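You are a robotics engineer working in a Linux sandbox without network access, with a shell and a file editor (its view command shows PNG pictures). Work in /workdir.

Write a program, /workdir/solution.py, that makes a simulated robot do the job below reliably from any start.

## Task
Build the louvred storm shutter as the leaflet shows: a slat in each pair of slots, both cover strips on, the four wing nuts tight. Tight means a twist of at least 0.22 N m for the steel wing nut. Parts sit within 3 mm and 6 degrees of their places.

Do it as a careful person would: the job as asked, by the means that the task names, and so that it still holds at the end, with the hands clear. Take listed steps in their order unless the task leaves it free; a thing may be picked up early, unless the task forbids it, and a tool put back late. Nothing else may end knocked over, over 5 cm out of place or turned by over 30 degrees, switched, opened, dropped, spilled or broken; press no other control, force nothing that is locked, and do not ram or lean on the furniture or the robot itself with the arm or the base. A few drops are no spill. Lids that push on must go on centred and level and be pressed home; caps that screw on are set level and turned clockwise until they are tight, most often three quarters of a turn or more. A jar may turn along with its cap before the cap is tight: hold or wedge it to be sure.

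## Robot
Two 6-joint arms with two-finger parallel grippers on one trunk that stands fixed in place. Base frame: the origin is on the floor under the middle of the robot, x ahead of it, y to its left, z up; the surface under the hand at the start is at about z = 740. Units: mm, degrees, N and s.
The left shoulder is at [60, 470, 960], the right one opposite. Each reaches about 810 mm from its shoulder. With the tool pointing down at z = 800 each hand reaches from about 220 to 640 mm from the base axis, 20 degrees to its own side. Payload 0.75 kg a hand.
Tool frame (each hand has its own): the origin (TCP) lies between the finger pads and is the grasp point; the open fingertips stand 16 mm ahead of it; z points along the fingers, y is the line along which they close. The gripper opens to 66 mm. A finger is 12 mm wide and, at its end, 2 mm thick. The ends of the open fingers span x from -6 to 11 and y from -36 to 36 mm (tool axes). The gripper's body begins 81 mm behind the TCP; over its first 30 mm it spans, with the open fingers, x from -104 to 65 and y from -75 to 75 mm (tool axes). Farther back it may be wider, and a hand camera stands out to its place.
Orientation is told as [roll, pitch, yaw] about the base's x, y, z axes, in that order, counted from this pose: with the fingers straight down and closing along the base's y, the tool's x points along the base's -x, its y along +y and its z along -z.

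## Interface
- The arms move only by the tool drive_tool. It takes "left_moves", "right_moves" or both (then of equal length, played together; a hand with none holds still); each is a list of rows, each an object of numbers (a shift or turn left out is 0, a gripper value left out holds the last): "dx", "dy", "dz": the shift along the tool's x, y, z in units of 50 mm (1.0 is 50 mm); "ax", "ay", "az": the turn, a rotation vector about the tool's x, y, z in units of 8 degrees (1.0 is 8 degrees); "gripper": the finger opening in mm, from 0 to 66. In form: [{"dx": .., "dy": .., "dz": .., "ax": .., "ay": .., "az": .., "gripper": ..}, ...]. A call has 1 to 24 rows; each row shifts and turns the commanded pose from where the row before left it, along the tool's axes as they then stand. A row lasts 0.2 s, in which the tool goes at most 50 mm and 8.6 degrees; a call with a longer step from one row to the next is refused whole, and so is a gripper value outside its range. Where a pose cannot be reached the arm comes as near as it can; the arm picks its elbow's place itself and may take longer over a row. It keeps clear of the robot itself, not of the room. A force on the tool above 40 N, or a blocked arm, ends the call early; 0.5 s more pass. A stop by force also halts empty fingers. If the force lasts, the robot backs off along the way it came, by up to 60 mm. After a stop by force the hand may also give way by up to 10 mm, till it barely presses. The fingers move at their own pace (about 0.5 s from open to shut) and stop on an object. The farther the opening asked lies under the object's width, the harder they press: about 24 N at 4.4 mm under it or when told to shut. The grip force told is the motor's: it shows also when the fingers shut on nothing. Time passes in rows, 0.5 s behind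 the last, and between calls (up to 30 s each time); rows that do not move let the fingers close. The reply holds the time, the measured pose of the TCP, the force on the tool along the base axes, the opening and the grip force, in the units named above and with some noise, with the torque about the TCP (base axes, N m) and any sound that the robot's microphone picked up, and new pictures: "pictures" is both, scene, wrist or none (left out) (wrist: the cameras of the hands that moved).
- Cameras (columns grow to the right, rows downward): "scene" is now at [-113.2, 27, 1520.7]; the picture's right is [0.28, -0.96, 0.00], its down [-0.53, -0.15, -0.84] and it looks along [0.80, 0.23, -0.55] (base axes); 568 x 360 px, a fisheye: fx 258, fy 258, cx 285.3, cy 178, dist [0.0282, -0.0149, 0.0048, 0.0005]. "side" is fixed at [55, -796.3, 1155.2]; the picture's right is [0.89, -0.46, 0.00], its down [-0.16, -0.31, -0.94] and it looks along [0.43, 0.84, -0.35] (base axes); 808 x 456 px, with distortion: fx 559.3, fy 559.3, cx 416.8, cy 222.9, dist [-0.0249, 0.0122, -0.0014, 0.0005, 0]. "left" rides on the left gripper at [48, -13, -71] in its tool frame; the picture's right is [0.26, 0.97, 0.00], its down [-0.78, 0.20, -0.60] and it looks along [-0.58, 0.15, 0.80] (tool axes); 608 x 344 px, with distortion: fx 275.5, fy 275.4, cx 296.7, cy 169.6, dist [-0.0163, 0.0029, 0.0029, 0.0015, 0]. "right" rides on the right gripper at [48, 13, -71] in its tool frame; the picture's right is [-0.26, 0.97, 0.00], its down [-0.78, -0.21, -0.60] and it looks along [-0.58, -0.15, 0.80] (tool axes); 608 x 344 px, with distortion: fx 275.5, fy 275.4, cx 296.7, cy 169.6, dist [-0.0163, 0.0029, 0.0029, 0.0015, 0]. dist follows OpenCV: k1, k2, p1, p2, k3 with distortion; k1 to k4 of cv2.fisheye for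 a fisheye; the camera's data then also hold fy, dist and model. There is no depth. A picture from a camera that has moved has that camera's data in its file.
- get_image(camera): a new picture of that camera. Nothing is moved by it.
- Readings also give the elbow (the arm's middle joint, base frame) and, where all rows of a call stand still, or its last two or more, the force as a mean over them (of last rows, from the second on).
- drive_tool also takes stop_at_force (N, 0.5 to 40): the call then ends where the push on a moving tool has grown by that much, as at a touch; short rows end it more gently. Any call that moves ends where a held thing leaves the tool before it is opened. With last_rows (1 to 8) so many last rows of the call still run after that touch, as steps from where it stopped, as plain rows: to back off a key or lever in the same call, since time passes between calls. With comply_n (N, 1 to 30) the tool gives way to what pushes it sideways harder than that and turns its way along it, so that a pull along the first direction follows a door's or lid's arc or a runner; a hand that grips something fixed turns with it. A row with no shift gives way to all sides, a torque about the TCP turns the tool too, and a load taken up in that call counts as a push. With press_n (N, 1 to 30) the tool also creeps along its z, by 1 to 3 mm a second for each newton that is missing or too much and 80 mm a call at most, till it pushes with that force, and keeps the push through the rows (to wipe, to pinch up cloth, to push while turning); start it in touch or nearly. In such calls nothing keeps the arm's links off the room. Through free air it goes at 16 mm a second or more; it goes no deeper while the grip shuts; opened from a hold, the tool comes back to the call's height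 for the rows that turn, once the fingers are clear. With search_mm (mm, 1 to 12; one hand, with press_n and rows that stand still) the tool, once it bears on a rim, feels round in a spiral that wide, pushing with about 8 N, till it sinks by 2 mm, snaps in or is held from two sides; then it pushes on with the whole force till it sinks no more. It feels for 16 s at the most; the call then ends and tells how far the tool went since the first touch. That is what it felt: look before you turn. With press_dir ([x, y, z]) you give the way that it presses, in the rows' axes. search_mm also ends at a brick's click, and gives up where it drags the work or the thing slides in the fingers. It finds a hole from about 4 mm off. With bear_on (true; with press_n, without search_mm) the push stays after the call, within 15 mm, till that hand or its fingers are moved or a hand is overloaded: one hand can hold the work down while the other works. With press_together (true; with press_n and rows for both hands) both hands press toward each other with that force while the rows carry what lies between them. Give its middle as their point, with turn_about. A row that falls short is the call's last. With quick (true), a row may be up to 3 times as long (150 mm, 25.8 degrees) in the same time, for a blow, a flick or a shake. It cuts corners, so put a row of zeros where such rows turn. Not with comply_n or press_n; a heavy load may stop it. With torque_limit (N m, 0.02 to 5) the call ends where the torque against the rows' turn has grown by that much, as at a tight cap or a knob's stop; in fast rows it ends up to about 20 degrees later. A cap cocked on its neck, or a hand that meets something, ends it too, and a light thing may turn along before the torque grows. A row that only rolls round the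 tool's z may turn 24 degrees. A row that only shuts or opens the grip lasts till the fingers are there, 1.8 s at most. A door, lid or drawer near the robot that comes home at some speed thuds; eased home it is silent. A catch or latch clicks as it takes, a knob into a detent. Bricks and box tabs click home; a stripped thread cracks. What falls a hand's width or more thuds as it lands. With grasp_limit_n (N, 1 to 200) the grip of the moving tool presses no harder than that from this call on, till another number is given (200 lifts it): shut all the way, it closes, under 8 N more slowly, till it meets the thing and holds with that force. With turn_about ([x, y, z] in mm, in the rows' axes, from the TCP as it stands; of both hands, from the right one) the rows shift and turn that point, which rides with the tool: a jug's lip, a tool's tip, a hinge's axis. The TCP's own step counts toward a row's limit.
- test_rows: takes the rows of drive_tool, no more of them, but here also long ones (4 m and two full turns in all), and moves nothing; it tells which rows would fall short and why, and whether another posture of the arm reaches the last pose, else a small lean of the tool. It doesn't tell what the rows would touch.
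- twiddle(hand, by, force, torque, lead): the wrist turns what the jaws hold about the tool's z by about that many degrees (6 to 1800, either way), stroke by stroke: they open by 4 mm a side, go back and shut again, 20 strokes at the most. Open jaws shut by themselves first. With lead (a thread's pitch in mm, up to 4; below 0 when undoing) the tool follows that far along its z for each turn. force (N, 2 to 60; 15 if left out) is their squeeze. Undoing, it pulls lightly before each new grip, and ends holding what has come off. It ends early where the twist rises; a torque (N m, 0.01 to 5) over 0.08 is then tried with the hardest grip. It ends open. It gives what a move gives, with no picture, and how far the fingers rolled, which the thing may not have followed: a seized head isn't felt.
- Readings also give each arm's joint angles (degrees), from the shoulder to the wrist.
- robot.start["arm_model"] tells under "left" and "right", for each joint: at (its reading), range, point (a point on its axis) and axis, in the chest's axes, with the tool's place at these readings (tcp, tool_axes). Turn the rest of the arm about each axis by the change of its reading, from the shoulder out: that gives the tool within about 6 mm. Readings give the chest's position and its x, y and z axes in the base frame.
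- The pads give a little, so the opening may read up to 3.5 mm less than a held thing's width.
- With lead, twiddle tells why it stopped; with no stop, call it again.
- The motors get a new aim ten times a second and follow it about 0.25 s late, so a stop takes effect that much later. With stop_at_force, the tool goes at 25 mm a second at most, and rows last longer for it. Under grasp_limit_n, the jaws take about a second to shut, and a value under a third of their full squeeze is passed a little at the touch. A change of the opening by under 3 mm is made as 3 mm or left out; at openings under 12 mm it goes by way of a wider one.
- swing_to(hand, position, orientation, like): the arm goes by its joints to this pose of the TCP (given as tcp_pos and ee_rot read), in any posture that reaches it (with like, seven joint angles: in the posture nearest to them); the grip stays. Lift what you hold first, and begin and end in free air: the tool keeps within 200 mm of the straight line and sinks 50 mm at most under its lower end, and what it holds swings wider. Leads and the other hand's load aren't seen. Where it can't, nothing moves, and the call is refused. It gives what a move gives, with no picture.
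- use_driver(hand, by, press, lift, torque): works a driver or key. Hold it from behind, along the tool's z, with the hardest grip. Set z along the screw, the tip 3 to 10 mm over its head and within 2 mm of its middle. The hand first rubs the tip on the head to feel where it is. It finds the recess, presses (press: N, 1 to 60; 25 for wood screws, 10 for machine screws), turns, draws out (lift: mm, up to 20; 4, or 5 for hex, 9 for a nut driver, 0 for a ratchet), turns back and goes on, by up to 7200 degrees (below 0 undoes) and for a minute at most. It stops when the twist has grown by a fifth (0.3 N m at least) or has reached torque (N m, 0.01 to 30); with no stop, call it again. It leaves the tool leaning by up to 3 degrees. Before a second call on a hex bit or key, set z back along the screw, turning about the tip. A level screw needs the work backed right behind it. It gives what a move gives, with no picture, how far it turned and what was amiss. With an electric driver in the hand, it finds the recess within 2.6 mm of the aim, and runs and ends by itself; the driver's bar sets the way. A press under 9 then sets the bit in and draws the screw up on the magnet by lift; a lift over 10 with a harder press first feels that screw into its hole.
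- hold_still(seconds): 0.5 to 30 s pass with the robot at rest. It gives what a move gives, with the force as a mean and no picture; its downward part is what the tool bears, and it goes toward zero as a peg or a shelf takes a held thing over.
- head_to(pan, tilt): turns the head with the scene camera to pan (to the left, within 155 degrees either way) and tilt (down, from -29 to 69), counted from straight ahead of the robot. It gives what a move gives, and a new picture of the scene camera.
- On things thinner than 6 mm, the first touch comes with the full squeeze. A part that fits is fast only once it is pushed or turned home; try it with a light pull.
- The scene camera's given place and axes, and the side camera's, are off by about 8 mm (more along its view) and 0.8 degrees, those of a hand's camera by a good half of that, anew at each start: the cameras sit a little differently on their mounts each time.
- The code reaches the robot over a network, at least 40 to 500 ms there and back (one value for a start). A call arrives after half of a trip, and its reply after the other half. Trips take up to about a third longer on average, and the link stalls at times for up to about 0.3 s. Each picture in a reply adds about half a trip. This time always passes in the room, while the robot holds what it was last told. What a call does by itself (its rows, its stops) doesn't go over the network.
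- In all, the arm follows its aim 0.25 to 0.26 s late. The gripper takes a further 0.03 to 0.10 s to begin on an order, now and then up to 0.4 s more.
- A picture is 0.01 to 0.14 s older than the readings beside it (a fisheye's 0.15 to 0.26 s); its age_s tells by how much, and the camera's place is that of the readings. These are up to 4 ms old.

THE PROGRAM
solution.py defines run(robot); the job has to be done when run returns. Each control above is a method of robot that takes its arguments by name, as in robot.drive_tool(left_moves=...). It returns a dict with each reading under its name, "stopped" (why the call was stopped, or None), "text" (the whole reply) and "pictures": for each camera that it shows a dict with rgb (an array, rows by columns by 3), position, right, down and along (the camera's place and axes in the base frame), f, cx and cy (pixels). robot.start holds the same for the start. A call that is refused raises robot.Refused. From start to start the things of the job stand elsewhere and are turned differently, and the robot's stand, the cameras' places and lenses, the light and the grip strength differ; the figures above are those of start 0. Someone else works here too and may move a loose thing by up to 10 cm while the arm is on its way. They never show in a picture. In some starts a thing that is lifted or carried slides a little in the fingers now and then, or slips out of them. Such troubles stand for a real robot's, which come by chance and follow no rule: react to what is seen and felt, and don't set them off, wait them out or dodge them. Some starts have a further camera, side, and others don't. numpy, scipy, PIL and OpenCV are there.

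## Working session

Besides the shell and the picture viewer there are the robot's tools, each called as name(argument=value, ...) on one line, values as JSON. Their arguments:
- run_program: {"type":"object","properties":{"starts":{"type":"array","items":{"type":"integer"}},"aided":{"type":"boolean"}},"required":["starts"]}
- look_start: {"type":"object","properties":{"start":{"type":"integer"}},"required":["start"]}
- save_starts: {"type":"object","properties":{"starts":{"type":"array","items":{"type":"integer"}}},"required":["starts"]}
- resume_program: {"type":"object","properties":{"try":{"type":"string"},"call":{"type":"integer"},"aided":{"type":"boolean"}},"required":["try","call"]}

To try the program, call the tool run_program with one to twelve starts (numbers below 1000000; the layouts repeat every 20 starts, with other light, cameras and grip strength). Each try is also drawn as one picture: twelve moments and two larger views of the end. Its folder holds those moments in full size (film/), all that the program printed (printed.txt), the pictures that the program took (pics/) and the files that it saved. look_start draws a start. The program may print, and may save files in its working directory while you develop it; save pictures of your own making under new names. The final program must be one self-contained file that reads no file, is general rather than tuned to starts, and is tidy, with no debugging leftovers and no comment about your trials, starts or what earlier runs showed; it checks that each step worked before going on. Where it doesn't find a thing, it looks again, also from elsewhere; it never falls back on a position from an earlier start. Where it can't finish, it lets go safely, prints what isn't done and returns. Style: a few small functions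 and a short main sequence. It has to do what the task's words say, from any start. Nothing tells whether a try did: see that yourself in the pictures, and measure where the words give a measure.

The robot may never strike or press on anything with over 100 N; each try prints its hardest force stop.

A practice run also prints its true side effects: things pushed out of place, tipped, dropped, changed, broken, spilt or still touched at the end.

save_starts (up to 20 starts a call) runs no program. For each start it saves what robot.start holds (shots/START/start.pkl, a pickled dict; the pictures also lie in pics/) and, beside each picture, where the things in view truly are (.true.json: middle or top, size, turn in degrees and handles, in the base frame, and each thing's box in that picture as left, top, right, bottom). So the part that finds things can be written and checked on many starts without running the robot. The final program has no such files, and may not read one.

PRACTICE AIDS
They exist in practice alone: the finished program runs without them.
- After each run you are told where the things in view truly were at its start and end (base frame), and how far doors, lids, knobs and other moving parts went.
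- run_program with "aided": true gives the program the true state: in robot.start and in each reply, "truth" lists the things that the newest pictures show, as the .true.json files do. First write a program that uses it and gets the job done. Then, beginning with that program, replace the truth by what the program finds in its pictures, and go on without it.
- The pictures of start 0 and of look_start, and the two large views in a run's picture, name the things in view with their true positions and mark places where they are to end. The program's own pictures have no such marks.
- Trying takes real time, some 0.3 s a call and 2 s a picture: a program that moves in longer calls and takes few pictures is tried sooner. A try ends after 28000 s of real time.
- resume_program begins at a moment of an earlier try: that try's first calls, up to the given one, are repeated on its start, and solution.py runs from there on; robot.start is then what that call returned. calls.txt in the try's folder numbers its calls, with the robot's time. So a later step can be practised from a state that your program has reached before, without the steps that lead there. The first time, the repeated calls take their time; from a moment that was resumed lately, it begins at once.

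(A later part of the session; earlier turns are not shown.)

```bash
cd /workdir && cat src/e_calib.py src/f_bench.py
```

```text
# ---------------------------------------------------------------- calibration on the frame

FRAME = Model(frame_edges(), FRAME_BARS, TEAL)
FREE = (50, 50, 50, 10, 10, 10)


def is_teal(rgb):
    return (rgb @ np.float32(TEAL) > 0.25 * rgb[..., 1] + 2).astype(np.float32)


def find_frame(robot):
    """A view of the head camera, and the frame's pose in the base frame that it shows."""
    for pan, tilt in ((0, 52), (20, 60), (-20, 42)):
        picture = robot.head_to(pan=pan, tilt=tilt)["pictures"]["scene"]
        view = View(picture, told_pose(picture))
        low, step = np.array([100, -600]), 4
        teal = mosaic([view], [is_teal(view.rgb)], low, (900, 600), TABLE + 30, step)
        ring = np.ones((252 // step, 368 // step), np.float32)
        ring[12:-12, 10:-10] = -0.3
        score, middle, yaw = best_places(teal, ring, range(-40, 41, 2))[0]
        if score > 0.5:
            rough = shift(*(low + step * middle), TABLE) @ turn(yaw * Z)
            return view, FRAME.fit([view], rough, (20, 20, 0, 0, 0, 3), (4, 3, 2, 2)).pose
    raise Failed("the frame is not to be seen")


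def find_leaflet(view, frame):
    """The room that the leaflet takes up."""
    low, step = frame[:2, 3] + (140, -400), 4
    pale = mosaic([view], [np.sign(view.against_table()[0] - 0.16) * (1 - is_teal(view.rgb))], low, low + (200, 800), TABLE, step)
    foot = np.pad(np.ones((3, 416 // step), np.float32), ((3, 0), (4, 4)), constant_values=-1)
    score, middle, yaw = best_places(pale, foot, range(-24, 25))[0]
    pose = inv(frame) @ shift(*(low + step * middle), TABLE) @ turn(yaw * Z)
    note("leaflet", untwist(pose)[[0, 1, 5]], score)
    return (pose, LEAFLET_BOXES) if score > 0.7 else BEHIND_THE_FRAME


def frame_in(view):
    """The frame's fit in a hand camera's picture whose pose may be several degrees off."""
    small = cv2.resize(view.rgb, None, fx=0.25, fy=0.25, interpolation=cv2.INTER_AREA)
    free = cv2.resize(view.covered, small.shape[1::-1], interpolation=cv2.INTER_NEAREST) == 0
    teal, best = np.pad((2 * is_teal(small) - 1) * free, 12), (-np.inf, None)
    for roll in (-6, -3, 0, 3, 6):
        rolled = view.pose @ turn(roll * Z) @ inv(view.pose)
        _, score, _, place = cv2.minMaxLoc(cv2.matchTemplate(teal, np.float32(view.outline([(rolled, FRAME_BARS)], 0.25)), cv2.TM_CCORR))
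        if score > best[0]:
            pan, tilt = np.degrees((np.array(place) - 12) * 3.6 / view.lens["f"])
            best = (score, view.pose @ turn((-tilt, pan, 0)) @ inv(view.pose) @ rolled)
    return FRAME.fit([view], best[1], FREE, (14, 10, 7, 5, 3, 2.5, 2.5))


def calibration_postures(arm, count):
    """Postures, as unlike each other as can be, in which the hand's camera has a good view of the frame."""
    random, lens, things, found = np.random.default_rng(0), arm.lens, arm.tall_things(), []
    while len(found) < 120:
        roll, pitch, yaw = random.uniform((-50, -35, -130), (50, 40, 130))
        pose = shift(*random.uniform((-260, -300, 130), (20, 300, 270))) @ turn(yaw * Z) @ turn(pitch * Y) @ turn(roll * X) @ DOWN
        lens.pose = pose @ arm.mount
        if arm.slack(pose) > 6 and lens.pose[2, 3] > 170 and arm.room(arm.joints_for(pose), things) > 35:
            pixels = lens.project(FRAME.points[::8])
            if (lens.inside(pixels) & (sample(lens.covered, pixels[None])[0] == 0)).mean() > 0.5:
                found.append(arm.joints_for(pose))
    found = np.array(found)
    scaled, chosen = found / found.std(0), [0]
    while len(chosen) < count:
        chosen.append(norm(scaled[:, None] - scaled[chosen], axis=2).min(1).argmax())
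    rest, order = [found[i] for i in chosen], [arm.q]
    while rest:
        order.append(rest.pop(int(np.argmin([abs(q - order[-1]).max() for q in rest]))))
    return order[1:]


def solve_calibration(arm, sightings, base, mount):
    """Fits the arm's base, joint zeros and camera mount to sightings (joints, view, fit); returns their misfits."""
    spread = np.repeat([20, 2, 3, 4, 0.5], [3, 3, 6, 3, 3])
    floor = np.diag(np.repeat([0.3, 0.05], 3) ** 2)
    cameras = [inv(fit.pose) @ view.pose for _, view, fit in sightings]
    weights = []
    for camera, (_, _, fit) in zip(cameras, sightings):
        carry = np.stack([untwist(inv(camera) @ twist(1e-3 * e) @ camera) * 1e3 for e in np.eye(6)], 1)
        doubt = carry @ inv(fit.information + 1e-4 * np.eye(6)) @ carry.T
        weights.append(np.linalg.cholesky(inv(doubt + floor)).T)

    def misfit(x):
        arm.base, arm.zero, arm.mount = base @ twist(x[:6]), x[6:12], mount @ twist(x[12:])
        errors = [w @ untwist(inv(arm.pose_at(s[0]) @ arm.mount) @ camera) for s, camera, w in zip(sightings, cameras, weights)]
        return np.concatenate([*errors, x / spread])

    solution = least_squares(misfit, np.zeros(18), loss="soft_l1", x_scale=spread, ftol=1e-4)
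    return norm(misfit(solution.x)[:-18].reshape(-1, 6), axis=1)


def calibrate(arm):
    """Finds where the hand truly is, from views of the frame in many postures."""
    base, mount, shots = arm.base, arm.mount, []
    for q in calibration_postures(arm, 16):
        arm.travel(arm.pose_at(q))
        view = arm.look()
        shots.append((arm.q, view))
    for sight in (frame_in, frame_in, lambda view: FRAME.fit([view], np.eye(4), FREE, (4, 2.5, 2))):
        sightings = [(q, view, sight(view)) for q, view in shots]
        good = [s for s in sightings if s[2].share > 0.5 and s[2].hits > 100]
        if len(good) < 3:
            raise Failed(f"the {arm.name} hand's camera does not find the frame")
        misfits = solve_calibration(arm, good, base, mount)
        for q, view in shots:
            view.pose = arm.pose_at(q) @ arm.mount
        note("calib", arm.name, len(good), np.median(misfits), misfits.max())
    note(arm.zero, untwist(inv(base) @ arm.base), untwist(inv(mount) @ arm.mount))
    if np.median(misfits) > 4 or len(good) < 8:
        raise Failed(f"the {arm.name} arm's views of the frame do not agree")


# ---------------------------------------------------------------- the kinds of part, and the ways to hold them


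class Grip:
    """The tool's pose on a part, which it reaches along the part's z, and the width that the fingers meet.
    Where the shutting fingers turn the part, hold is the pose that results."""

    def __init__(self, pose, width, spare, cost, hold=None):
        self.pose, self.width, self.opening, self.cost = pose, width, width + spare, cost
        self.hold = pose if hold is None else hold


class Kind(Model):
    """A kind of part; each of its rests is a pose in which it may lie, with the height at which it shows."""

    def __init__(self, name, edges, boxes, colour, grips, rests, **looks):
        super().__init__(edges, boxes, colour, **looks)
        self.name, self.rests, self.cloud, self.length = name, rests, cloud(boxes), np.ptp(self.points[:, 0])
        roomy = [grip for grip in grips if gap(apply(grip.pose, BODY_POINTS), [(np.eye(4), boxes)]) > 6]
        self.grips = sorted(roomy, key=lambda grip: grip.cost)

    def apart(self, pose, other):
        return norm(apply(pose, self.cloud) - apply(other, self.cloud), axis=1).max()


def leaning_grips(place, offsets, leans, width, spare, cost=0):
    """Grips whose fingertips end at the level of place, moved along its x and leaning about its y."""
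    return [Grip(place @ shift(offset, 0, 5 * abs(np.sin(np.radians(lean)))) @ turn(flip * Z) @ turn(lean * Y) @ FINGERTIP, width, spare,
                 cost + abs(offset) / 25 + abs(lean) / 12 + (lean < 0))
            for offset in offsets for lean in leans for flip in (0, 180)]


def wing_grips():
    """Grips on the faces of one wing. Those that are skewed or lean over the barrel serve to fetch a nut from an awkward place."""
    grips = []
    for wing, lean, flip in itertools.product((0, 180), range(-35, 50, 7), (0, 180)):
        inner_corner = shift(-2.5, 0, 9) if lean < 0 else shift(-3 - lean / 21, 0, 3 + lean / 6.3)
        place, tool = turn(wing * Z) @ shift(15), inner_corner @ turn(lean * Y) @ shift(5) @ turn(flip * Z) @ FINGERTIP
        for skew in both_ways(16, 32):
            cost = abs(lean) / 12 + 12 * (lean < 0) + (skew and 10 + abs(skew) / 10)
            grips.append(Grip(place @ turn(skew * Z) @ tool, 3.5, 10 + abs(skew) / 7, cost, place @ tool))
    return grips


def both_ways(*values):
    return [0, *values, *(-value for value in values)]


SLAT_BOX = ((-98.8, -3.5, -24), (98.8, 3.5, 24))
SLAT = Kind("slat", box_edges(*SLAT_BOX), [SLAT_BOX], WHITE,
            leaning_grips(shift(z=7), both_ways(20, 40, 60, 75), both_ways(10, 20, 30, 38), 7, 10), [(shift(z=32), 56)], step=3, radius=1.6)
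STRIP = Kind("cover strip", strip_edges(), [((-184, -18, 0), (184, 18, 12))], YELLOW,
             leaning_grips(shift(z=2.5), both_ways(25, 50, 75), both_ways(12, 24, 33, 41), 36, 12), [(shift(), 12)])
NUT = Kind("wing nut", nut_edges(), NUT_BOXES, STEEL,
           wing_grips() + leaning_grips(turn(90 * Z) @ shift(z=7), [0], both_ways(14, 28, 42), 38, 12, 14), [(shift(), 13)], step=2, shine=0.6)
COUNTS = {SLAT: 8, STRIP: 2, NUT: 4}
COVER_BOXES = [((x - 18, -184, FRAME_TOP), (x + 18, 184, STRIP_TOP)) for x in STRIPS]
COVERS = Model(sum([box_edges(*box) for box in COVER_BOXES] + [ring_edges(np.r_[stud, STUD_TOP], 4) for stud in STUDS], []),
               COVER_BOXES + FRAME_BARS, YELLOW, shine=0.5)


class Part:
    def __init__(self, kind, pose):
        self.kind, self.pose = kind, pose


# ---------------------------------------------------------------- the bench


def stencil(kind, rest, step):
    """A part seen from above, with a border that counts against it."""
    corners = [apply(rest, box)[:, :2] for box in kind.boxes]
    cells = grid(*np.outer((-1, 1), (np.abs(corners).max((0, 1)) // step + 5) * step), step)
    shape = np.any([((cells >= box.min(0)) & (cells <= box.max(0))).all(1) for box in corners], 0)
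    shape = shape.reshape(len(set(cells[:, 0])), -1).astype(np.float32)
    border = cv2.dilate(shape, np.ones((9, 9))) - cv2.dilate(shape, np.ones((3, 3)))
    return shape - border * shape.sum() / border.sum() * (2.5 if kind is NUT else 1)


def colour_of(kind, view):
    """How much each pixel looks like this kind of part."""
    blue, bright = view.against_table()
    grey = (blue > 0.22) & (blue < 1.1)
    looks = {SLAT: grey * np.exp(bright).clip(0, 2.2) / 2, STRIP: blue < -0.45, NUT: grey & (bright > -0.4)}[kind]
    return (looks * (view.covered == 0)).astype(np.float32)


class Bench:
    """The arms, the frame, the loose parts and those that are built in."""

    def __init__(self, robot):
        self.arms = self.left, self.right = Arm(robot, "left"), Arm(robot, "right")
        self.left.other, self.right.other = self.right, self.left
        self.frame, self.loose, self.built = np.eye(4), [], []

    def things(self, but=None):
        """All that is known to lie on the table."""
        parts = [(part.pose, part.kind.boxes) for part in self.loose if part is not but]
        return parts + [(self.frame @ part.pose, part.kind.boxes) for part in self.built if part is not but] + [(self.frame, FRAME_BARS)]

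    def suits(self, arm, pose, opening, but=None, room=6):
        """Whether the arm reaches this pose and the hand has room there; the fingertips need less of it."""
        if arm.slack(pose) < 1.5:
            return False
        studs = [((x - 9, y - 9, 0), (x + 9, y + 9, STUD_TOP)) for x, y in STUDS]
        things = self.things(but) + [arm.leaflet, (arm.base, STAND)]
        points = finger_points(round(opening))
        body, fingers, roots = apply(pose, BODY_POINTS), apply(pose, points), apply(pose, points[points[:, 2] < -12])
        return (body[:, 2].min() > 10 and fingers[:, 2].min() > 0.5 and gap(fingers, things) > 1
                and gap(body, things + [(self.frame, studs)]) > 8 and gap(roots, things) > room)

    def screens(self, arm, but=None):
        """What may hide a thing from this hand's camera."""
        return self.things(but) + arm.other.shape()

    def viewpoint(self, arm, part, before, slant):
        """The pose of the tool from which its camera adds most to what the views before tell of a part's pose."""
        lens, kind, screens, found = arm.lens, part.kind, self.screens(arm, part), []

        def insight(view, seen):
            rows = kind.insight(apply(inv(part.pose), view.pose[:3, 3]))[seen]
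            return rows.T @ rows

        def worth(seen):
            return 1 / np.trace(inv(known + insight(lens, seen)))

        known = sum((insight(view, kind.visible(view, part.pose, screens)[0]) for view in before), 1e-6 * np.eye(6))
        for _ in range(20000):
            way, tilt, far, roll, nod, pan = RANDOM.uniform((-180, 0, 130, -180, -22, -15), (180, slant, 260 + kind.length, 180, 8, 15))
            lens.pose = shift(*part.pose[:3, 3]) @ turn(way * Z) @ turn(tilt * Y) @ shift(z=far) @ DOWN @ turn(roll * Z) @ turn((nod, pan, 0))
            tool = lens.pose @ inv(arm.mount)
            if arm.slack(tool) > 4 and all(norm((lens.pose - view.pose)[:3, 3]) > 90 for view in before):
                seen = kind.visible(lens, part.pose)[0] & lens.inside(lens.project(apply(part.pose, kind.points)), 40)
                found.append((worth(seen), 1 - abs(arm.joints_for(tool) - arm.q).max() / 600, seen, tool))
            if len(found) > 400:
                break
        things = self.things() + [(part.pose, kind.boxes), arm.leaflet, (arm.base, STAND)] + (arm.other.shape() if arm.other.load else [])
        best, choice = 0, None
        for most, ease, seen, tool in sorted(found, key=lambda item: -item[0]):
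            points, lens.pose = np.r_[arm.points(tool), arm.forearm_points(arm.joints_for(tool))], tool @ arm.mount
            if most * ease > best and points[:, 2].min() > 40 and gap(points, things) > 45:
                value = ease * worth(seen & kind.visible(lens, part.pose, screens + [(tool, finger_boxes(54))])[0])
                if value > best:
                    best, choice = value, tool
        if choice is None:
            raise Failed(f"the {arm.name} hand finds no place to look from")
        return choice

    def view(self, arm, part, before=(), slant=70):
        arm.open()
        arm.travel(self.viewpoint(arm, part, before, slant))
        return arm.look()

    def follow_frame(self, arm, views):
        """The frame has a little play between its corner blocks; this finds where it now lies, by its cover strips once both are on."""
        covered = sum(part.kind is STRIP for part in self.built) == 2
        parts = [Part(part.kind, self.frame @ part.pose) for part in self.built if not (covered and part.kind is STRIP)]
        parts += self.loose + [arm.other.load] * bool(arm.other.load)
        screens = [(part.pose, np.add(part.kind.boxes, [[-3], [3]]) if part.kind is STRIP else part.kind.boxes) for part in parts]
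        model, reaches = (COVERS, (8, 5, 3, 2)) if covered else (FRAME, (4, 2.5, 2))
        level = shift(*self.frame[:2, 3]) @ turn(heading(self.frame[:2, 0]) * Z)
        fit = model.fit(views, level, (1, 1, 0.3, 0.05, 0.05, 0.3), reaches, screens + arm.other.shape())
        note("frame", covered, untwist(fit.pose), fit.hits, fit.share, fit.overall)
        if fit.overall > 0.6 if covered else fit.share > 0.4:
            self.frame = fit.pose

    def nearer_arm(self, pose):
        return min(self.arms, key=lambda arm: norm(arm.base[:2, 3] - pose[:2, 3]))

    def sweep(self):
        """Pictures of the whole table."""
        views = []
        for arm in self.arms:
            for out, pitch, headings in ((290, 25, range(-62, 39, 25)), (470, 12, range(24, -73, -24))):
                for angle in headings:
                    place = shift(*arm.base[:2, 3], 250) @ turn(angle * arm.side * Z) @ shift(out)
                    arm.travel(place @ turn(pitch * Y) @ DOWN)
                    arm.open()
                    views.append(arm.look())
        return views

    def detect(self, views, kind):
        """The parts of this kind that the pictures show, the surest first."""
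        low, high, step = np.array([max(self.left.base[0, 3] + 100, -290), -650]), (400, 630), 2
        colours, found = [colour_of(kind, view) for view in views], []
        taken = self.things() + [self.left.leaflet]
        for rest, height in kind.rests:
            peaks = best_places(mosaic(views, colours, low, high, height, step), stencil(kind, rest, step), range(-90, 90, 15 if kind is NUT else 2))
            peaks = [(score, shift(*(low + step * cell)) @ turn(yaw * Z) @ rest) for score, cell, yaw in peaks if score > 0.15]
            for score, pose in [peak for peak in peaks if gap(peak[1][None, :3, 3], taken) > 5][:20]:
                near = sorted(views, key=lambda view: (not view.shows(pose[:3, 3]), norm(view.pose[:3, 3] - pose[:3, 3])))[:4]
                fit = kind.fit(near, pose, (9, 9, 0, 0, 0, 8), (5, 3, 2.5, 2), self.things(), about=inv(rest))
                found.append((score * fit.share, fit.pose))
        parts = []
        for sureness, pose in sorted(found, key=lambda item: -item[0]):
            if sureness > 0.22 and all(norm(pose[:3, 3] - part.pose[:3, 3]) > 15 for part in parts):
                parts.append(Part(kind, pose))
        return parts

    def survey(self):
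        views, self.loose = self.sweep(), []
        for kind, count in COUNTS.items():
            self.loose += self.detect(views, kind)[:count - sum(part.kind is kind for part in self.built)]
```

```bash
cd /workdir && cat src/g_handling.py
```

```text
# ---------------------------------------------------------------- taking parts and passing them on
# A path is a list of poses that a part passes through, with a cost; a way is an arm and a grip for a path.

Path = namedtuple("Path", "poses cost part", defaults=(0, None))
Way = namedtuple("Way", "cost arm grip path")
RELAYS = {STRIP: [shift(x, 0, FRAME_TOP) @ turn(yaw * Z) for x in (-55, -20, 15) for yaw in (90, -90)],
          NUT: [shift(-108, y, STRIP_TOP) @ turn(yaw * Z) for y in (-40, 0, 40) for yaw in range(0, 360, 20)]}


def approach(part, height=60):
    return Path([part.pose @ shift(z=z) for z in (height, 15, 0)], 0, part)


def ways(bench, paths, options, margin=3, limit=np.inf, room=6):
    """The easier ways in which these options, each an arm and a grip, can follow a path; the easiest comes first."""
    found = []
    for path in paths:
        for arm, grip in options:
            if arm.slack(path.poses[-1] @ grip.pose) > margin:
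                postures = np.array([arm.joints_for(pose @ grip.pose) for pose in path.poses])
                slack = min((postures - LOWEST).min(), (HIGHEST - postures).min())
                if slack > margin and np.ptp(postures, axis=0).max() < 90:
                    found.append(Way(path.cost + grip.cost + 12 / slack, arm, grip, path))
    for way in sorted(found, key=lambda way: way.cost):
        if way.cost < limit and all(bench.suits(way.arm, pose @ way.grip.pose, way.grip.opening, way.path.part, room) for pose in way.path.poses):
            limit = min(limit, way.cost + 4)
            yield way


def all_options(arms, kind):
    return [(arm, grip) for arm in arms for grip in kind.grips]


def options_of(found):
    return list({(way.arm, way.grip): None for way in found})


def present_hold(arm):
    """The grip that the arm has; a nut that has slid far in it is held too loosely to be built in."""
    loose = arm.load.kind is NUT and min(NUT.apart(arm.held, inv(grip.hold)) for grip in NUT.grips) > 7
    return [(arm, Grip(inv(arm.held), arm.opening, 10, 100 * loose))]


def close_on(arm, part, grip):
    """Goes in on a part from above it, shuts the fingers and checks that they hold it."""
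    above, goal = part.pose @ shift(z=26) @ grip.pose, part.pose @ grip.pose
    tips = [(3.5, y, 16) for y in (-grip.width / 2, grip.width / 2)]
    arm.grip(grip.opening)
    arm.line(above)
    arm.settle(above, 1.5, tips, part.pose[:3, 2])
    arm.line(part.pose @ shift(z=1) @ grip.pose, step=4)
    note("down", untwist(inv(goal) @ arm.pose), arm.force)
    if arm.miss(goal, tips) < 8:
        arm.settle(goal, 0.9, tips, tries=6)
        off = untwist(inv(goal) @ arm.pose)
        arm.grip(0)
        note("grip", part.kind.name, arm.name, off, arm.opening, arm.grip_force, arm.force)
        if max(1, grip.width - 4.5) <= arm.opening < grip.width + 2.5:
            arm.load, arm.held = part, inv(grip.hold @ twist(off * (1, 0, 1, 0, 1, 0)))
            return
        arm.grip(max(grip.opening, arm.opening + 6))
    arm.line(part.pose @ shift(z=45) @ grip.pose)
    raise Failed(f"the fingers miss the {part.kind.name}")


def steady(arm, pose, tolerance):
    """Takes the held part straight to a pose, and settles it there."""
    ends = arm.load.kind.cloud[[arm.load.kind.cloud[:, 0].argmin(), arm.load.kind.cloud[:, 0].argmax()]]
    arm.line(pose @ inv(arm.held))
    return arm.settle(pose @ inv(arm.held), tolerance, apply(arm.held, ends), pose[:3, 2])


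def let_go(arm, back=45):
    """Opens the fingers a little and draws them off the part, along its z."""
    away = arm.load.pose @ shift(z=back) @ inv(arm.held)
    arm.load = None
    arm.grip(arm.opening + 10)
    arm.line(away)


def pick(bench, way):
    """Has a last look at a loose part, and lifts it if it lies much as was thought."""
    arm, grip, part = way.arm, way.grip, way.path.part
    arm.open()
    arm.travel(way.path.poses[0] @ grip.pose)
    view = arm.look()
    fit = part.kind.search([view], part.pose, (2, 2, 0, 0, 0, 2000 / part.kind.length), 20, reaches=(7, 4, 3, 2.5), screens=bench.things(part))
    sketch(view, [(part.kind, fit.pose)])
    note("last look", part.kind.name, untwist(inv(part.pose) @ fit.pose), fit.hits, fit.share, fit.overall, "grip", untwist(grip.pose @ inv(FINGERTIP)), way.cost)
    if fit.overall < 0.35:
        raise Failed(f"the {part.kind.name} is no longer where it was")
    moved, part.pose = part.kind.apart(part.pose, fit.pose), fit.pose
    if moved > 6:
        return
    close_on(arm, part, grip)
    bench.loose.remove(part)
    under_the_stand = arm.base[0, 3] + STAND[0][1][0] + 25 - apply(part.pose, part.kind.cloud)[:, 0].min()
    arm.line(shift(z=24) @ arm.pose, step=6)
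    if under_the_stand > 0:
        arm.line(shift(under_the_stand) @ arm.pose)


def check_hold(bench, arm):
    """Finds, in views of the other hand's camera, how the part lies in the fingers. If it has slid, one more view must agree."""
    part, kind, before, shots = arm.load, arm.load.kind, arm.held, []
    for _ in range(7):
        shots.append((bench.view(arm.other, part, [view for view, _ in shots[-2:]]), arm.pose))
        sketch(shots[-1][0], [(kind, part.pose)])
        views = [view.moved(arm.pose @ inv(then)) for view, then in shots[-3:]]
        if len(views) > 1:
            pads = dict(screens=bench.screens(arm.other), about=inv(before) @ shift(3.5, 0, 8))
            near = kind.fit(views, part.pose, (2.5, 1.5, 2.5, 1.5, 1.2, 1.2), (8, 5, 3, 2.5, 2), **pads)
            far = kind.search(views, arm.pose @ before, (5, 1.2, 7, 2, 3 + 700 / kind.length, 1.2), 80, reaches=(12, 7, 4, 2.5, 2), **pads)
            fit = near if near.share > 0.55 and near.hits > 0.9 * far.hits else far
            note("hold", kind.name, arm.name, fit is near, untwist(before @ inv(arm.pose @ before) @ fit.pose @ inv(before)), fit.hits, fit.share, fit.overall, "other", near.hits, near.share, far.hits, far.share)
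            if fit.share > 0.55:
                part.pose, arm.held = fit.pose, inv(arm.pose) @ fit.pose
                if fit is near:
                    arm.other.park()
                    return [view for view, _ in shots[-3:]]
    raise Failed(f"the {kind.name} is not to be seen in the hand")


def meeting(giver, wanted):
    """A pose for the giver's slat at which the other hand can take its free edge, that edge's side, and the grip."""
    taker, random, found = giver.other, np.random.default_rng(0), []
    plans = [(way.cost, way.grip, taker.joints_for(way.path.poses[0] @ way.grip.pose)) for way in wanted if way.arm is taker]
    plans = plans or [(grip.cost, grip, taker.rest_posture) for grip in SLAT.grips]
    middle = (giver.base[:3, 3] + taker.base[:3, 3]) / 2
    for trial in range(12000):
        place, (roll, pitch, yaw) = random.uniform((220, -90, -50), (360, 90, 60)), random.uniform((-60, -70, -90), (60, 70, 90))
        tool = shift(*(middle + place)) @ turn(yaw * Z) @ turn(pitch * Y) @ turn((roll - 60 * giver.side) * X) @ turn(trial * 180 * Z) @ DOWN
        pose, (cost, grip, then) = tool @ giver.held, plans[random.integers(min(len(plans), 4 + trial // 300))]
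        if giver.slack(tool) < 6 or giver.slack(pose @ shift(z=65) @ inv(giver.held)) < 6:
            continue
        for side in (turn(180 * X), turn(180 * Y)):
            theirs = [pose @ side @ shift(z=back) @ grip.pose for back in (0, 55)]
            if (slack := min(giver.slack(tool), *(taker.slack(p) for p in theirs))) > 6:
                hand = [(tool, HAND_BODY + finger_boxes(20)), (giver.forearm(giver.joints_for(tool)), [FOREARM_BOX])]
                points = np.r_[giver.points(tool), taker.points(theirs[0])]
                if (gap(apply(theirs[0], BODY_POINTS), hand) > 25 and points[:, 2].min() > CRUISE + 5
                        and gap(points, [giver.leaflet, (giver.base, STAND), (taker.base, STAND)]) > 35):
                    travel = abs(giver.joints_for(tool) - giver.q).max() + abs(taker.joints_for(theirs[0]) - then).max()
                    found.append((cost + 30 / slack + travel / 40, pose, side, grip))
        if len(found) > 40:
            break
    if not found:
        raise Failed("the hands find no place to meet")
    return min(found, key=lambda item: item[0])[1:]


def hand_over(bench, giver, wanted):
    """Passes a slat to the other hand, in a grip for one of the wanted ways if that hand has any."""
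    taker, part = giver.other, giver.load
    pose, side, grip = meeting(giver, wanted)
    note("meet", giver.joints_for(pose @ inv(giver.held)).round(), taker.joints_for(pose @ side @ grip.pose).round(), untwist(grip.pose @ inv(FINGERTIP)).round())
    giver.travel(pose @ inv(giver.held))
    giver.settle(pose @ inv(giver.held), 4)
    check_hold(bench, giver)
    taker.travel(part.pose @ side @ shift(z=55) @ grip.pose)
    close_on(taker, Part(SLAT, part.pose @ side), grip)
    let_go(giver, 65)


def relays(bench, kind, wanted):
    """The paths to places from which a part can be taken in a grip for one of the wanted ways."""
    paths = [approach(Part(kind, pose), 40) for pose in RELAYS.get(kind, [])]
    return [Path(path.poses, way.cost) for path in paths for way in itertools.islice(ways(bench, [path], options_of(wanted)), 1)]


def lay_aside(bench, arm):
    """Lowers what a hand holds onto a free spot of the table, and lets it go."""
    things = bench.things() + [arm.leaflet, (arm.base, STAND)]
    for spot in sorted(grid((-120, -480), (120, 480), 30), key=lambda spot: norm(spot - arm.pose[:2, 3])):
        low = shift(*(spot - arm.load.pose[:2, 3]), -arm.points(arm.pose)[:, 2].min()) @ arm.pose
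        if arm.slack(low) > 2 and gap(arm.points(low), things) > 30:
            arm.travel(shift(z=20) @ low)
            arm.line(low, step=4)
            return let_go(arm)


def put_down(bench, arm, paths):
    """Lays the held part at the end of one of the paths."""
    part, way = arm.load, next(ways(bench, paths, present_hold(arm), 1.5), None)
    if way is None:
        lay_aside(bench, arm)
        raise Failed(f"there is no place to lay the {part.kind.name} for another grip")
    above, _, place = (bench.frame @ pose for pose in way.path.poses)
    arm.travel(above @ inv(arm.held))
    check_hold(bench, arm)
    steady(arm, place @ shift(z=6), 1.5)
    arm.line(place @ shift(z=-1) @ inv(arm.held), step=3)
    note("laid", untwist(inv(place) @ part.pose), arm.force)
    let_go(arm)
    part.pose[2] = place[2]
    bench.loose.append(part)


def pickings(bench, kind, wanted):
    """Ways to take a loose part: in a grip for a wanted way, else in one that leads to a relay, else in any.
    Nuts beside the frame come first, since those on the studs would stand in the way later."""
    parts = [part for part in bench.loose if part.kind is kind]
    hemmed_in = [part for part in parts if kind is NUT and gap(part.pose[None, :3, 3], [(bench.frame, FRAME_BARS)]) < 65]
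    for sources in ([approach(part) for part in group] for group in (hemmed_in, parts) if group):
        yield from ways(bench, sources, options_of(wanted))
        paths = relays(bench, kind, wanted)
        yield from ways(bench, sources, options_of(way for arm in bench.arms for way in ways(bench, paths, all_options([arm], kind))))
        for room in (6, 1):
            yield from ways(bench, sources, all_options(bench.arms, kind), room=room)
    raise Failed(f"no {kind.name} is within reach")


def bring(bench, kind, paths):
    """Gets a part into a hand that can take it along one of the paths; returns that way."""
    good = list(ways(bench, paths, all_options(bench.arms, kind)))
    if not good:
        raise Failed(f"no hand reaches the place of the {kind.name}")
    for _ in range(9):
        arm = next((arm for arm in bench.arms if arm.load), None)
        if arm is None:
            pick(bench, next(pickings(bench, kind, good)))
        elif way := next(ways(bench, paths, present_hold(arm), 1.5, good[0].cost + 6), None):
            return way
        elif kind is SLAT:
            hand_over(bench, arm, good)
        else:
            put_down(bench, arm, relays(bench, kind, good))
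    raise Failed(f"no grip on the {kind.name} suits its place")


def line_up(bench, kind, paths):
    """Brings a part to the start of one of the paths, with its lie in the fingers measured; returns the arm and the path's poses."""
    for _ in range(3):
        way = bring(bench, kind, paths)
        arm = way.arm
        arm.travel(way.path.poses[0] @ inv(arm.held))
        arm.settle(way.path.poses[0] @ inv(arm.held), 4)
        bench.follow_frame(arm.other, check_hold(bench, arm))
        if any(ways(bench, [way.path], present_hold(arm), 1, 100)):
            return arm, [bench.frame @ pose for pose in way.path.poses]
    raise Failed(f"the {kind.name} keeps sliding in the fingers")
```

```bash
cd /workdir && cat src/h_steps.py src/z_main.py; cat head.txt
```

```text
# ---------------------------------------------------------------- the steps

TWIST, PITCH = 0.4, 1.25


def carry(arm, *poses, step=3):
    arm.line(*(pose @ inv(arm.held) for pose in poses), step=step)
    note("carry", untwist(inv(poses[-1]) @ arm.load.pose), arm.force)


def is_seated(bench, part, spread, slant):
    """Whether a part shows at its place in the frame."""
    arm, views = bench.nearer_arm(part.pose), []
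    for _ in range(2):
        views = [bench.view(arm, part, views, slant)]
        if part.kind is SLAT:
            bench.follow_frame(arm, views)
        fit = part.kind.fit(views, bench.frame @ part.pose, spread, (6, 4, 2.5, 2), bench.screens(arm, part))
        note("seated", part.kind.name, untwist(inv(bench.frame @ part.pose) @ fit.pose), fit.hits, fit.overall)
        sketch(views[0], [(part.kind, fit.pose)])
        if fit.overall > 0.6 and part.kind.apart(fit.pose, bench.frame @ part.pose) < (2.5 if part.kind is SLAT else 5):
            return True
    return False


def release_home(bench, arm, seat, depth, spread, slant):
    """Lets the held part slide to its seat, and helps it with the shut fingers if it sticks."""
    part, way = Part(arm.load.kind, seat), arm.load.pose
    pushed = shift(*(bench.frame @ seat - way)[:3, 3]) @ way
    above, home = (pushed @ shift(z=depth + z) @ inv(arm.held) for z in (45, -3))
    let_go(arm)
    bench.built.append(part)
    for _ in range(3):
        if is_seated(bench, part, spread, slant):
            return
        note("NOT SEATED")
        arm.grip(0)
        arm.travel(above)
        arm.settle(above, 1)
        arm.line(home, above, step=4)
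    bench.built.remove(part)
    raise Failed(f"the {part.kind.name} does not sit in its place")


def slat_paths(seat):
    """One end dips into its slot and leans on the slot's end; then the other end follows. The fingers stop short of the seat.
    The aim is a little low, since the slots' lower lips guide the slat in."""
    def at(end, aside, low, back, tilt):
        corner = shift(99 * end, 0, -24)
        return seat @ shift(aside * end, -low, back) @ corner @ turn(tilt * end * Y) @ inv(corner)

    stages = ((-2.5, 1.4, 90, 3.5), (-2.5, 1.4, 60, 3.5), (-2.5, 1.4, 46, 3.5), (4, 2.4, 46, 3.5), (3.5, 2.4, 44, 0))
    return [Path([at(end, *stage) @ turn(flip * Z) for stage in (*stages, (1, 0, short, 0))], short - 25)
            for end in (1, -1) for short in (25, 30, 35) for flip in (0, 180)]


def strip_paths(x):
    """A strip that the arm cannot reach when level is rolled towards the robot."""
    return [Path([shift(x, 0, STUD_TOP + z) @ turn(-roll * Y) @ turn(yaw * Z) for z in (20, 2.5, -6 if roll else -19)], roll)
            for roll in (0, 6, 12, 17, 22) for yaw in (90, -90)]


def fit_slat(bench, slot):
    seat = shift(0, slot, 23.3) @ turn(45 * X)
    arm, (start, mouth, dipped, leaning, level, end) = line_up(bench, SLAT, slat_paths(seat))
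    ok = steady(arm, mouth, 1)
    note("mouth", ok, untwist(inv(mouth) @ arm.load.pose))
    for stage in ((dipped,), (leaning, level), (end,)):
        carry(arm, *stage, step=2.5)
        if SLAT.apart(arm.load.pose, stage[-1]) > 9:
            break
    else:
        check_hold(bench, arm)
        note("in", untwist(inv(end) @ arm.load.pose))
        if SLAT.apart(arm.load.pose, end) < 9:
            return release_home(bench, arm, seat, 17, (0.3, 0.3, 3, 0.3, 1, 0.1), 25)
    carry(arm, arm.load.pose @ shift(z=25), start, step=6)
    raise Failed("the slat does not enter its slots")


def feel_for(arm, mouth, stride):
    """Holds the part over its mouth, then over places round it, one after the other."""
    for angle in (None, None, 0, 120, 240, 60, 180, 300):
        pose = mouth if angle is None else shift(*turn(angle * Z)[:3, 0] * stride) @ mouth
        ok = steady(arm, pose, 0.6)
        note("mouth", angle, ok, untwist(inv(pose) @ arm.load.pose))
        if arm.load.kind.apart(arm.load.pose, pose) < 5:
            yield pose


def fit_strip(bench, x):
    arm, (start, mouth, end) = line_up(bench, STRIP, strip_paths(x))
    for pose in feel_for(arm, mouth, 0.9):
        carry(arm, shift(z=-9) @ pose, step=2.5)
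        if (pose - arm.load.pose)[2, 3] > 5.5:
            carry(arm, end)
            check_hold(bench, arm)
            note("in", untwist(inv(end) @ arm.load.pose))
            if STRIP.apart(arm.load.pose, end) < 6:
                return release_home(bench, arm, shift(x, 0, FRAME_TOP) @ turn(90 * Z), 9.5, (1, 1, 3, 3, 1, 0.3), 70)
            break
    carry(arm, shift(z=25) @ arm.load.pose, start, step=6)
    raise Failed("the cover strip does not go onto its studs")


def nut_paths(stud):
    """The nut comes down on its stud and is turned a little, to catch the thread. It will be tight whole turns later,
    so the hand should have room to turn it on from there."""
    return [Path([shift(*stud, z) @ turn((yaw - spin) * Z) for z, spin in ((STUD_TOP + 22, 0), (STUD_TOP + 2.5, 0), (STUD_TOP, 30), (STRIP_TOP + 1, end))], (60 - end) / 6)
            for yaw in range(0, 360, 10) for end in (60, 45, 30)]


def is_caught(arm):
    """Pulls lightly on a nut, and tells whether its thread holds it down."""
    low = arm.pose[2, 3]
    for _ in range(15):
        arm.nudge(2 * Z)
        note("  pull", arm.pose[2, 3] - low, arm.force)
        if arm.force[2] < -5.5 or arm.pose[2, 3] > low + 4:
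            break
    return arm.force[2] < -5.5


def start_nut(bench, stud):
    arm, (start, mouth, *_) = line_up(bench, NUT, nut_paths(stud))
    for pose in feel_for(arm, mouth, 1.5):
        pressed = [shift(z=-6) @ pose @ turn(-spin * Z) for spin in range(0, 31, 5)]
        carry(arm, pressed[0], step=2)
        carry(arm, *pressed[1:])
        low = arm.load.pose
        note("low", (inv(bench.frame) @ low)[:3, 3])
        if is_caught(arm):
            carry(arm, low)
            nut = Part(NUT, shift(*stud, STUD_TOP - 1) @ turn(heading((inv(bench.frame) @ low)[:2, 0]) * Z))
            let_go(arm)
            bench.built.append(nut)
            return nut
        carry(arm, shift(z=7) @ low)
    carry(arm, start)
    raise Failed("the wing nut does not catch its thread")


def find_on_stud(bench, nut):
    """Looks whether a nut sits on its stud, and how high."""
    arm, views, best = bench.nearer_arm(nut.pose), [], 0
    for _ in range(4):
        views = [*views[-1:], bench.view(arm, nut, views[-1:], 60)]
        if len(views) == 2:
            bench.follow_frame(arm, views)
            guesses = [shift(*nut.pose[:2, 3], z) @ turn(yaw * Z) for z in (STRIP_TOP + 1, STUD_TOP - 2) for yaw in range(0, 180, 15)]
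            fits = [NUT.fit(views, bench.frame @ guess, (1.2, 1.2, 3, 1, 1, 10), (8, 5, 3, 2.5), bench.screens(arm, nut)) for guess in guesses]
            fit = max(fits, key=lambda fit: fit.hits)
            seen, best = inv(bench.frame) @ fit.pose, max(best, fit.share)
            note("on stud", untwist(inv(nut.pose) @ seen), seen[2, 3], heading(seen[:2, 0]) % 180, fit.hits, fit.share, fit.overall)
            sketch(views[1], [(NUT, fit.pose)])
            if fit.share > 0.6 and norm((seen - nut.pose)[:2, 3]) < 3:
                nut.pose = shift(*nut.pose[:2, 3], np.clip(seen[2, 3], STRIP_TOP, STUD_TOP)) @ turn(heading(seen[:2, 0]) * Z)
                return
    if best < 0.45:
        bench.built.remove(nut)
    raise Failed("the wing nut does not show on its stud")


def arc_for(bench, nut):
    """The arm that can swing farthest round a nut with a finger on either side, and its tool's poses, 4 degrees apart."""
    found, foot = [], shift(*(bench.frame @ nut.pose)[:2, 3], STRIP_TOP + 4.5)
    for arm, lean, flip in itertools.product(bench.arms, (0, 12, 22, 30, 36, 41, 46), (0, 180)):
        pinch = shift(*np.array([-6, 0, 3.6]) * np.sin(np.radians(lean))) @ turn(lean * Y) @ turn(flip * Z) @ FINGERTIP
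        circle = [foot @ turn(-yaw * Z) @ pinch for yaw in range(0, 360, 4)]
        usable, arc = [bench.suits(arm, pose, 54, nut) for pose in circle], []
        for pose, fits in zip(circle * 2, usable * 2):
            smooth = arc and abs(arm.joints_for(pose) - arm.joints_for(arc[-1])).max() < 20
            arc = [*arc[-69:], pose] if fits and smooth else [pose] * int(fits)
            if len(arc) > 8:
                found.append((4 * len(arc) - lean / 2 + min(arm.slack(arc[0]), arm.slack(pose), 20) / 8, arm, arc))
    if not found:
        raise Failed("no hand can turn the wing nut")
    return max(found, key=lambda item: item[0])[1:]


def straddle(arm, pose):
    """Sets the open fingers down on either side of a nut."""
    arm.travel(shift(z=30) @ pose)
    arm.grip(54)
    arm.settle(shift(z=30) @ pose, 2)
    arm.line(pose, step=5)


def stroke(arm, arc, axis):
    """Pinches a nut and swings it along an arc, in small steps once it resists; tells whether it comes to the twist that is wanted."""
    postures, twists = np.array([arm.joints_for(pose) for pose in arc]), [0]
    ok = arm.settle(arc[0], 1.8, tries=10)
    note("  pinch", ok, len(arc), (arm.pose - arc[0])[:3, 3])
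    if arm.grip(0) > 10:
        arm.follow([*postures[2:-1:2], postures[-1]], torque_limit=TWIST / 2)
    step = norm(postures - arm.q, axis=1).argmin()
    note("  swing", step, "torque" in (arm.reply["stopped"] or ""), untwist(inv(arm.pose_at(postures[step])) @ arm.pose), arm.opening, arm.grip_force, arm.torque, arm.force)
    for q in postures[step + 1:]:
        if arm.opening < 10 or min(twists[-2:]) > TWIST:
            break
        arm.follow([q])
        twists.append(arm.torque + np.cross((arm.pose[:3, 3] - axis) @ arm.base[:3, :3] / 1000, arm.force)[2])
        note("  tw", len(twists) - 1, 0, untwist(inv(arm.pose_at(q)) @ arm.pose), arm.opening, arm.grip_force, arm.torque, twists[-1], arm.force)
    return min(twists[-2:]) > TWIST


def spin_home(bench, nut):
    """Turns a nut on, stroke by stroke, and tells whether it has come tight. The first pinch is placed so as not to undo it."""
    (arm, arc), place = arc_for(bench, nut), bench.frame @ nut.pose
    first = np.argmax([abs(wrap(heading(place[:2, 0]) - heading(pose[:2, 1]) - 120, 180)) < 40 for pose in arc[:-5]])
    note("arc", arm.name, len(arc), arc[0][:3, 2], first)
    straddle(arm, arc[first])
    for _ in range(round(120 * ((nut.pose[2, 3] - STRIP_TOP) / PITCH + 1.5) / len(arc))):
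        if tight := stroke(arm, arc[first:], place[:3, 3]):
            break
        first = 0
        if arm.opening < 10:
            straddle(arm, arc[0])
        else:
            arm.grip(54)
            arm.settle(arc[-1], 4.5)
            arm.follow([arm.joints_for(pose) for pose in (*arc[:0:-2], arc[0])])
    arm.grip(min(54, arm.opening + 12))
    arm.line(shift(z=30) @ arm.pose)
    return tight


def fit_nut(bench, stud):
    nut, tight = next((part for part in bench.built if norm(part.pose[:2, 3] - stud) < 1), None) or start_nut(bench, stud), False
    for _ in range(6):
        find_on_stud(bench, nut)
        if tight and nut.pose[2, 3] < STRIP_TOP + 1.3:
            return
        tight = spin_home(bench, nut)
    raise Failed("the wing nut does not get tight")


# ---------------------------------------------------------------- the job


def prepare(bench, robot):
    """Finds the frame, and then where the hands truly are."""
    for arm in bench.arms:
        arm.follow([arm.rest_posture], gripper=66)
    view, frame = find_frame(robot)
    leaflet = find_leaflet(view, frame)
    for arm in bench.arms:
        arm.base, arm.leaflet = inv(frame) @ arm.shoulder, leaflet
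    for arm in bench.arms:
        calibrate(arm)


def persist(bench, step, place):
    """Tries a step until it works, and tells whether it did; with empty hands, each new try begins with a new look at the table."""
    for tries in range(4):
        try:
            if tries and not any(arm.load for arm in bench.arms):
                bench.survey()
            step(bench, place)
            return True
        except Failed as trouble:
            note("FAILED", step.__name__, place, trouble)
            print(f"A try has failed: {trouble}.")
    return False


def withdraw(bench):
    """Empties the hands and takes them clear of the work."""
    for arm in sorted(bench.arms, key=lambda arm: not arm.load):
        try:
            if arm.load:
                lay_aside(bench, arm)
            arm.park()
        except (Failed, arm.robot.Refused) as trouble:
            print(f"The {arm.name} hand is not clear: {trouble}.")


def run(robot):
    stages = [("slat", fit_slat, list(SLOTS)), ("cover strip", fit_strip, list(STRIPS)), ("wing nut", fit_nut, list(STUDS))]
    bench = Bench(robot)
    try:
        prepare(bench, robot)
        bench.survey()
        for name, step, places in stages:
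            for place in places * 2:
                if place in places and persist(bench, step, place):
                    places.remove(place)
            if places:
                raise Failed(f"a {name} cannot be fitted")
        print("The shutter is built.")
    except (Failed, robot.Refused) as trouble:
        print(f"Stopped, because {trouble}. Not done: " + ", ".join(f"the {name} at {place}" for name, _, places in stages for place in places))
    withdraw(bench)
"""Builds the louvred storm shutter: eight slats, two cover strips, four tight wing nuts.

The arms are soft and their readings are off, so each is first calibrated on the frame with its own camera.
Every part is found by its edges, measured again in the fingers by the other hand's camera, set in, and checked.
"""
```

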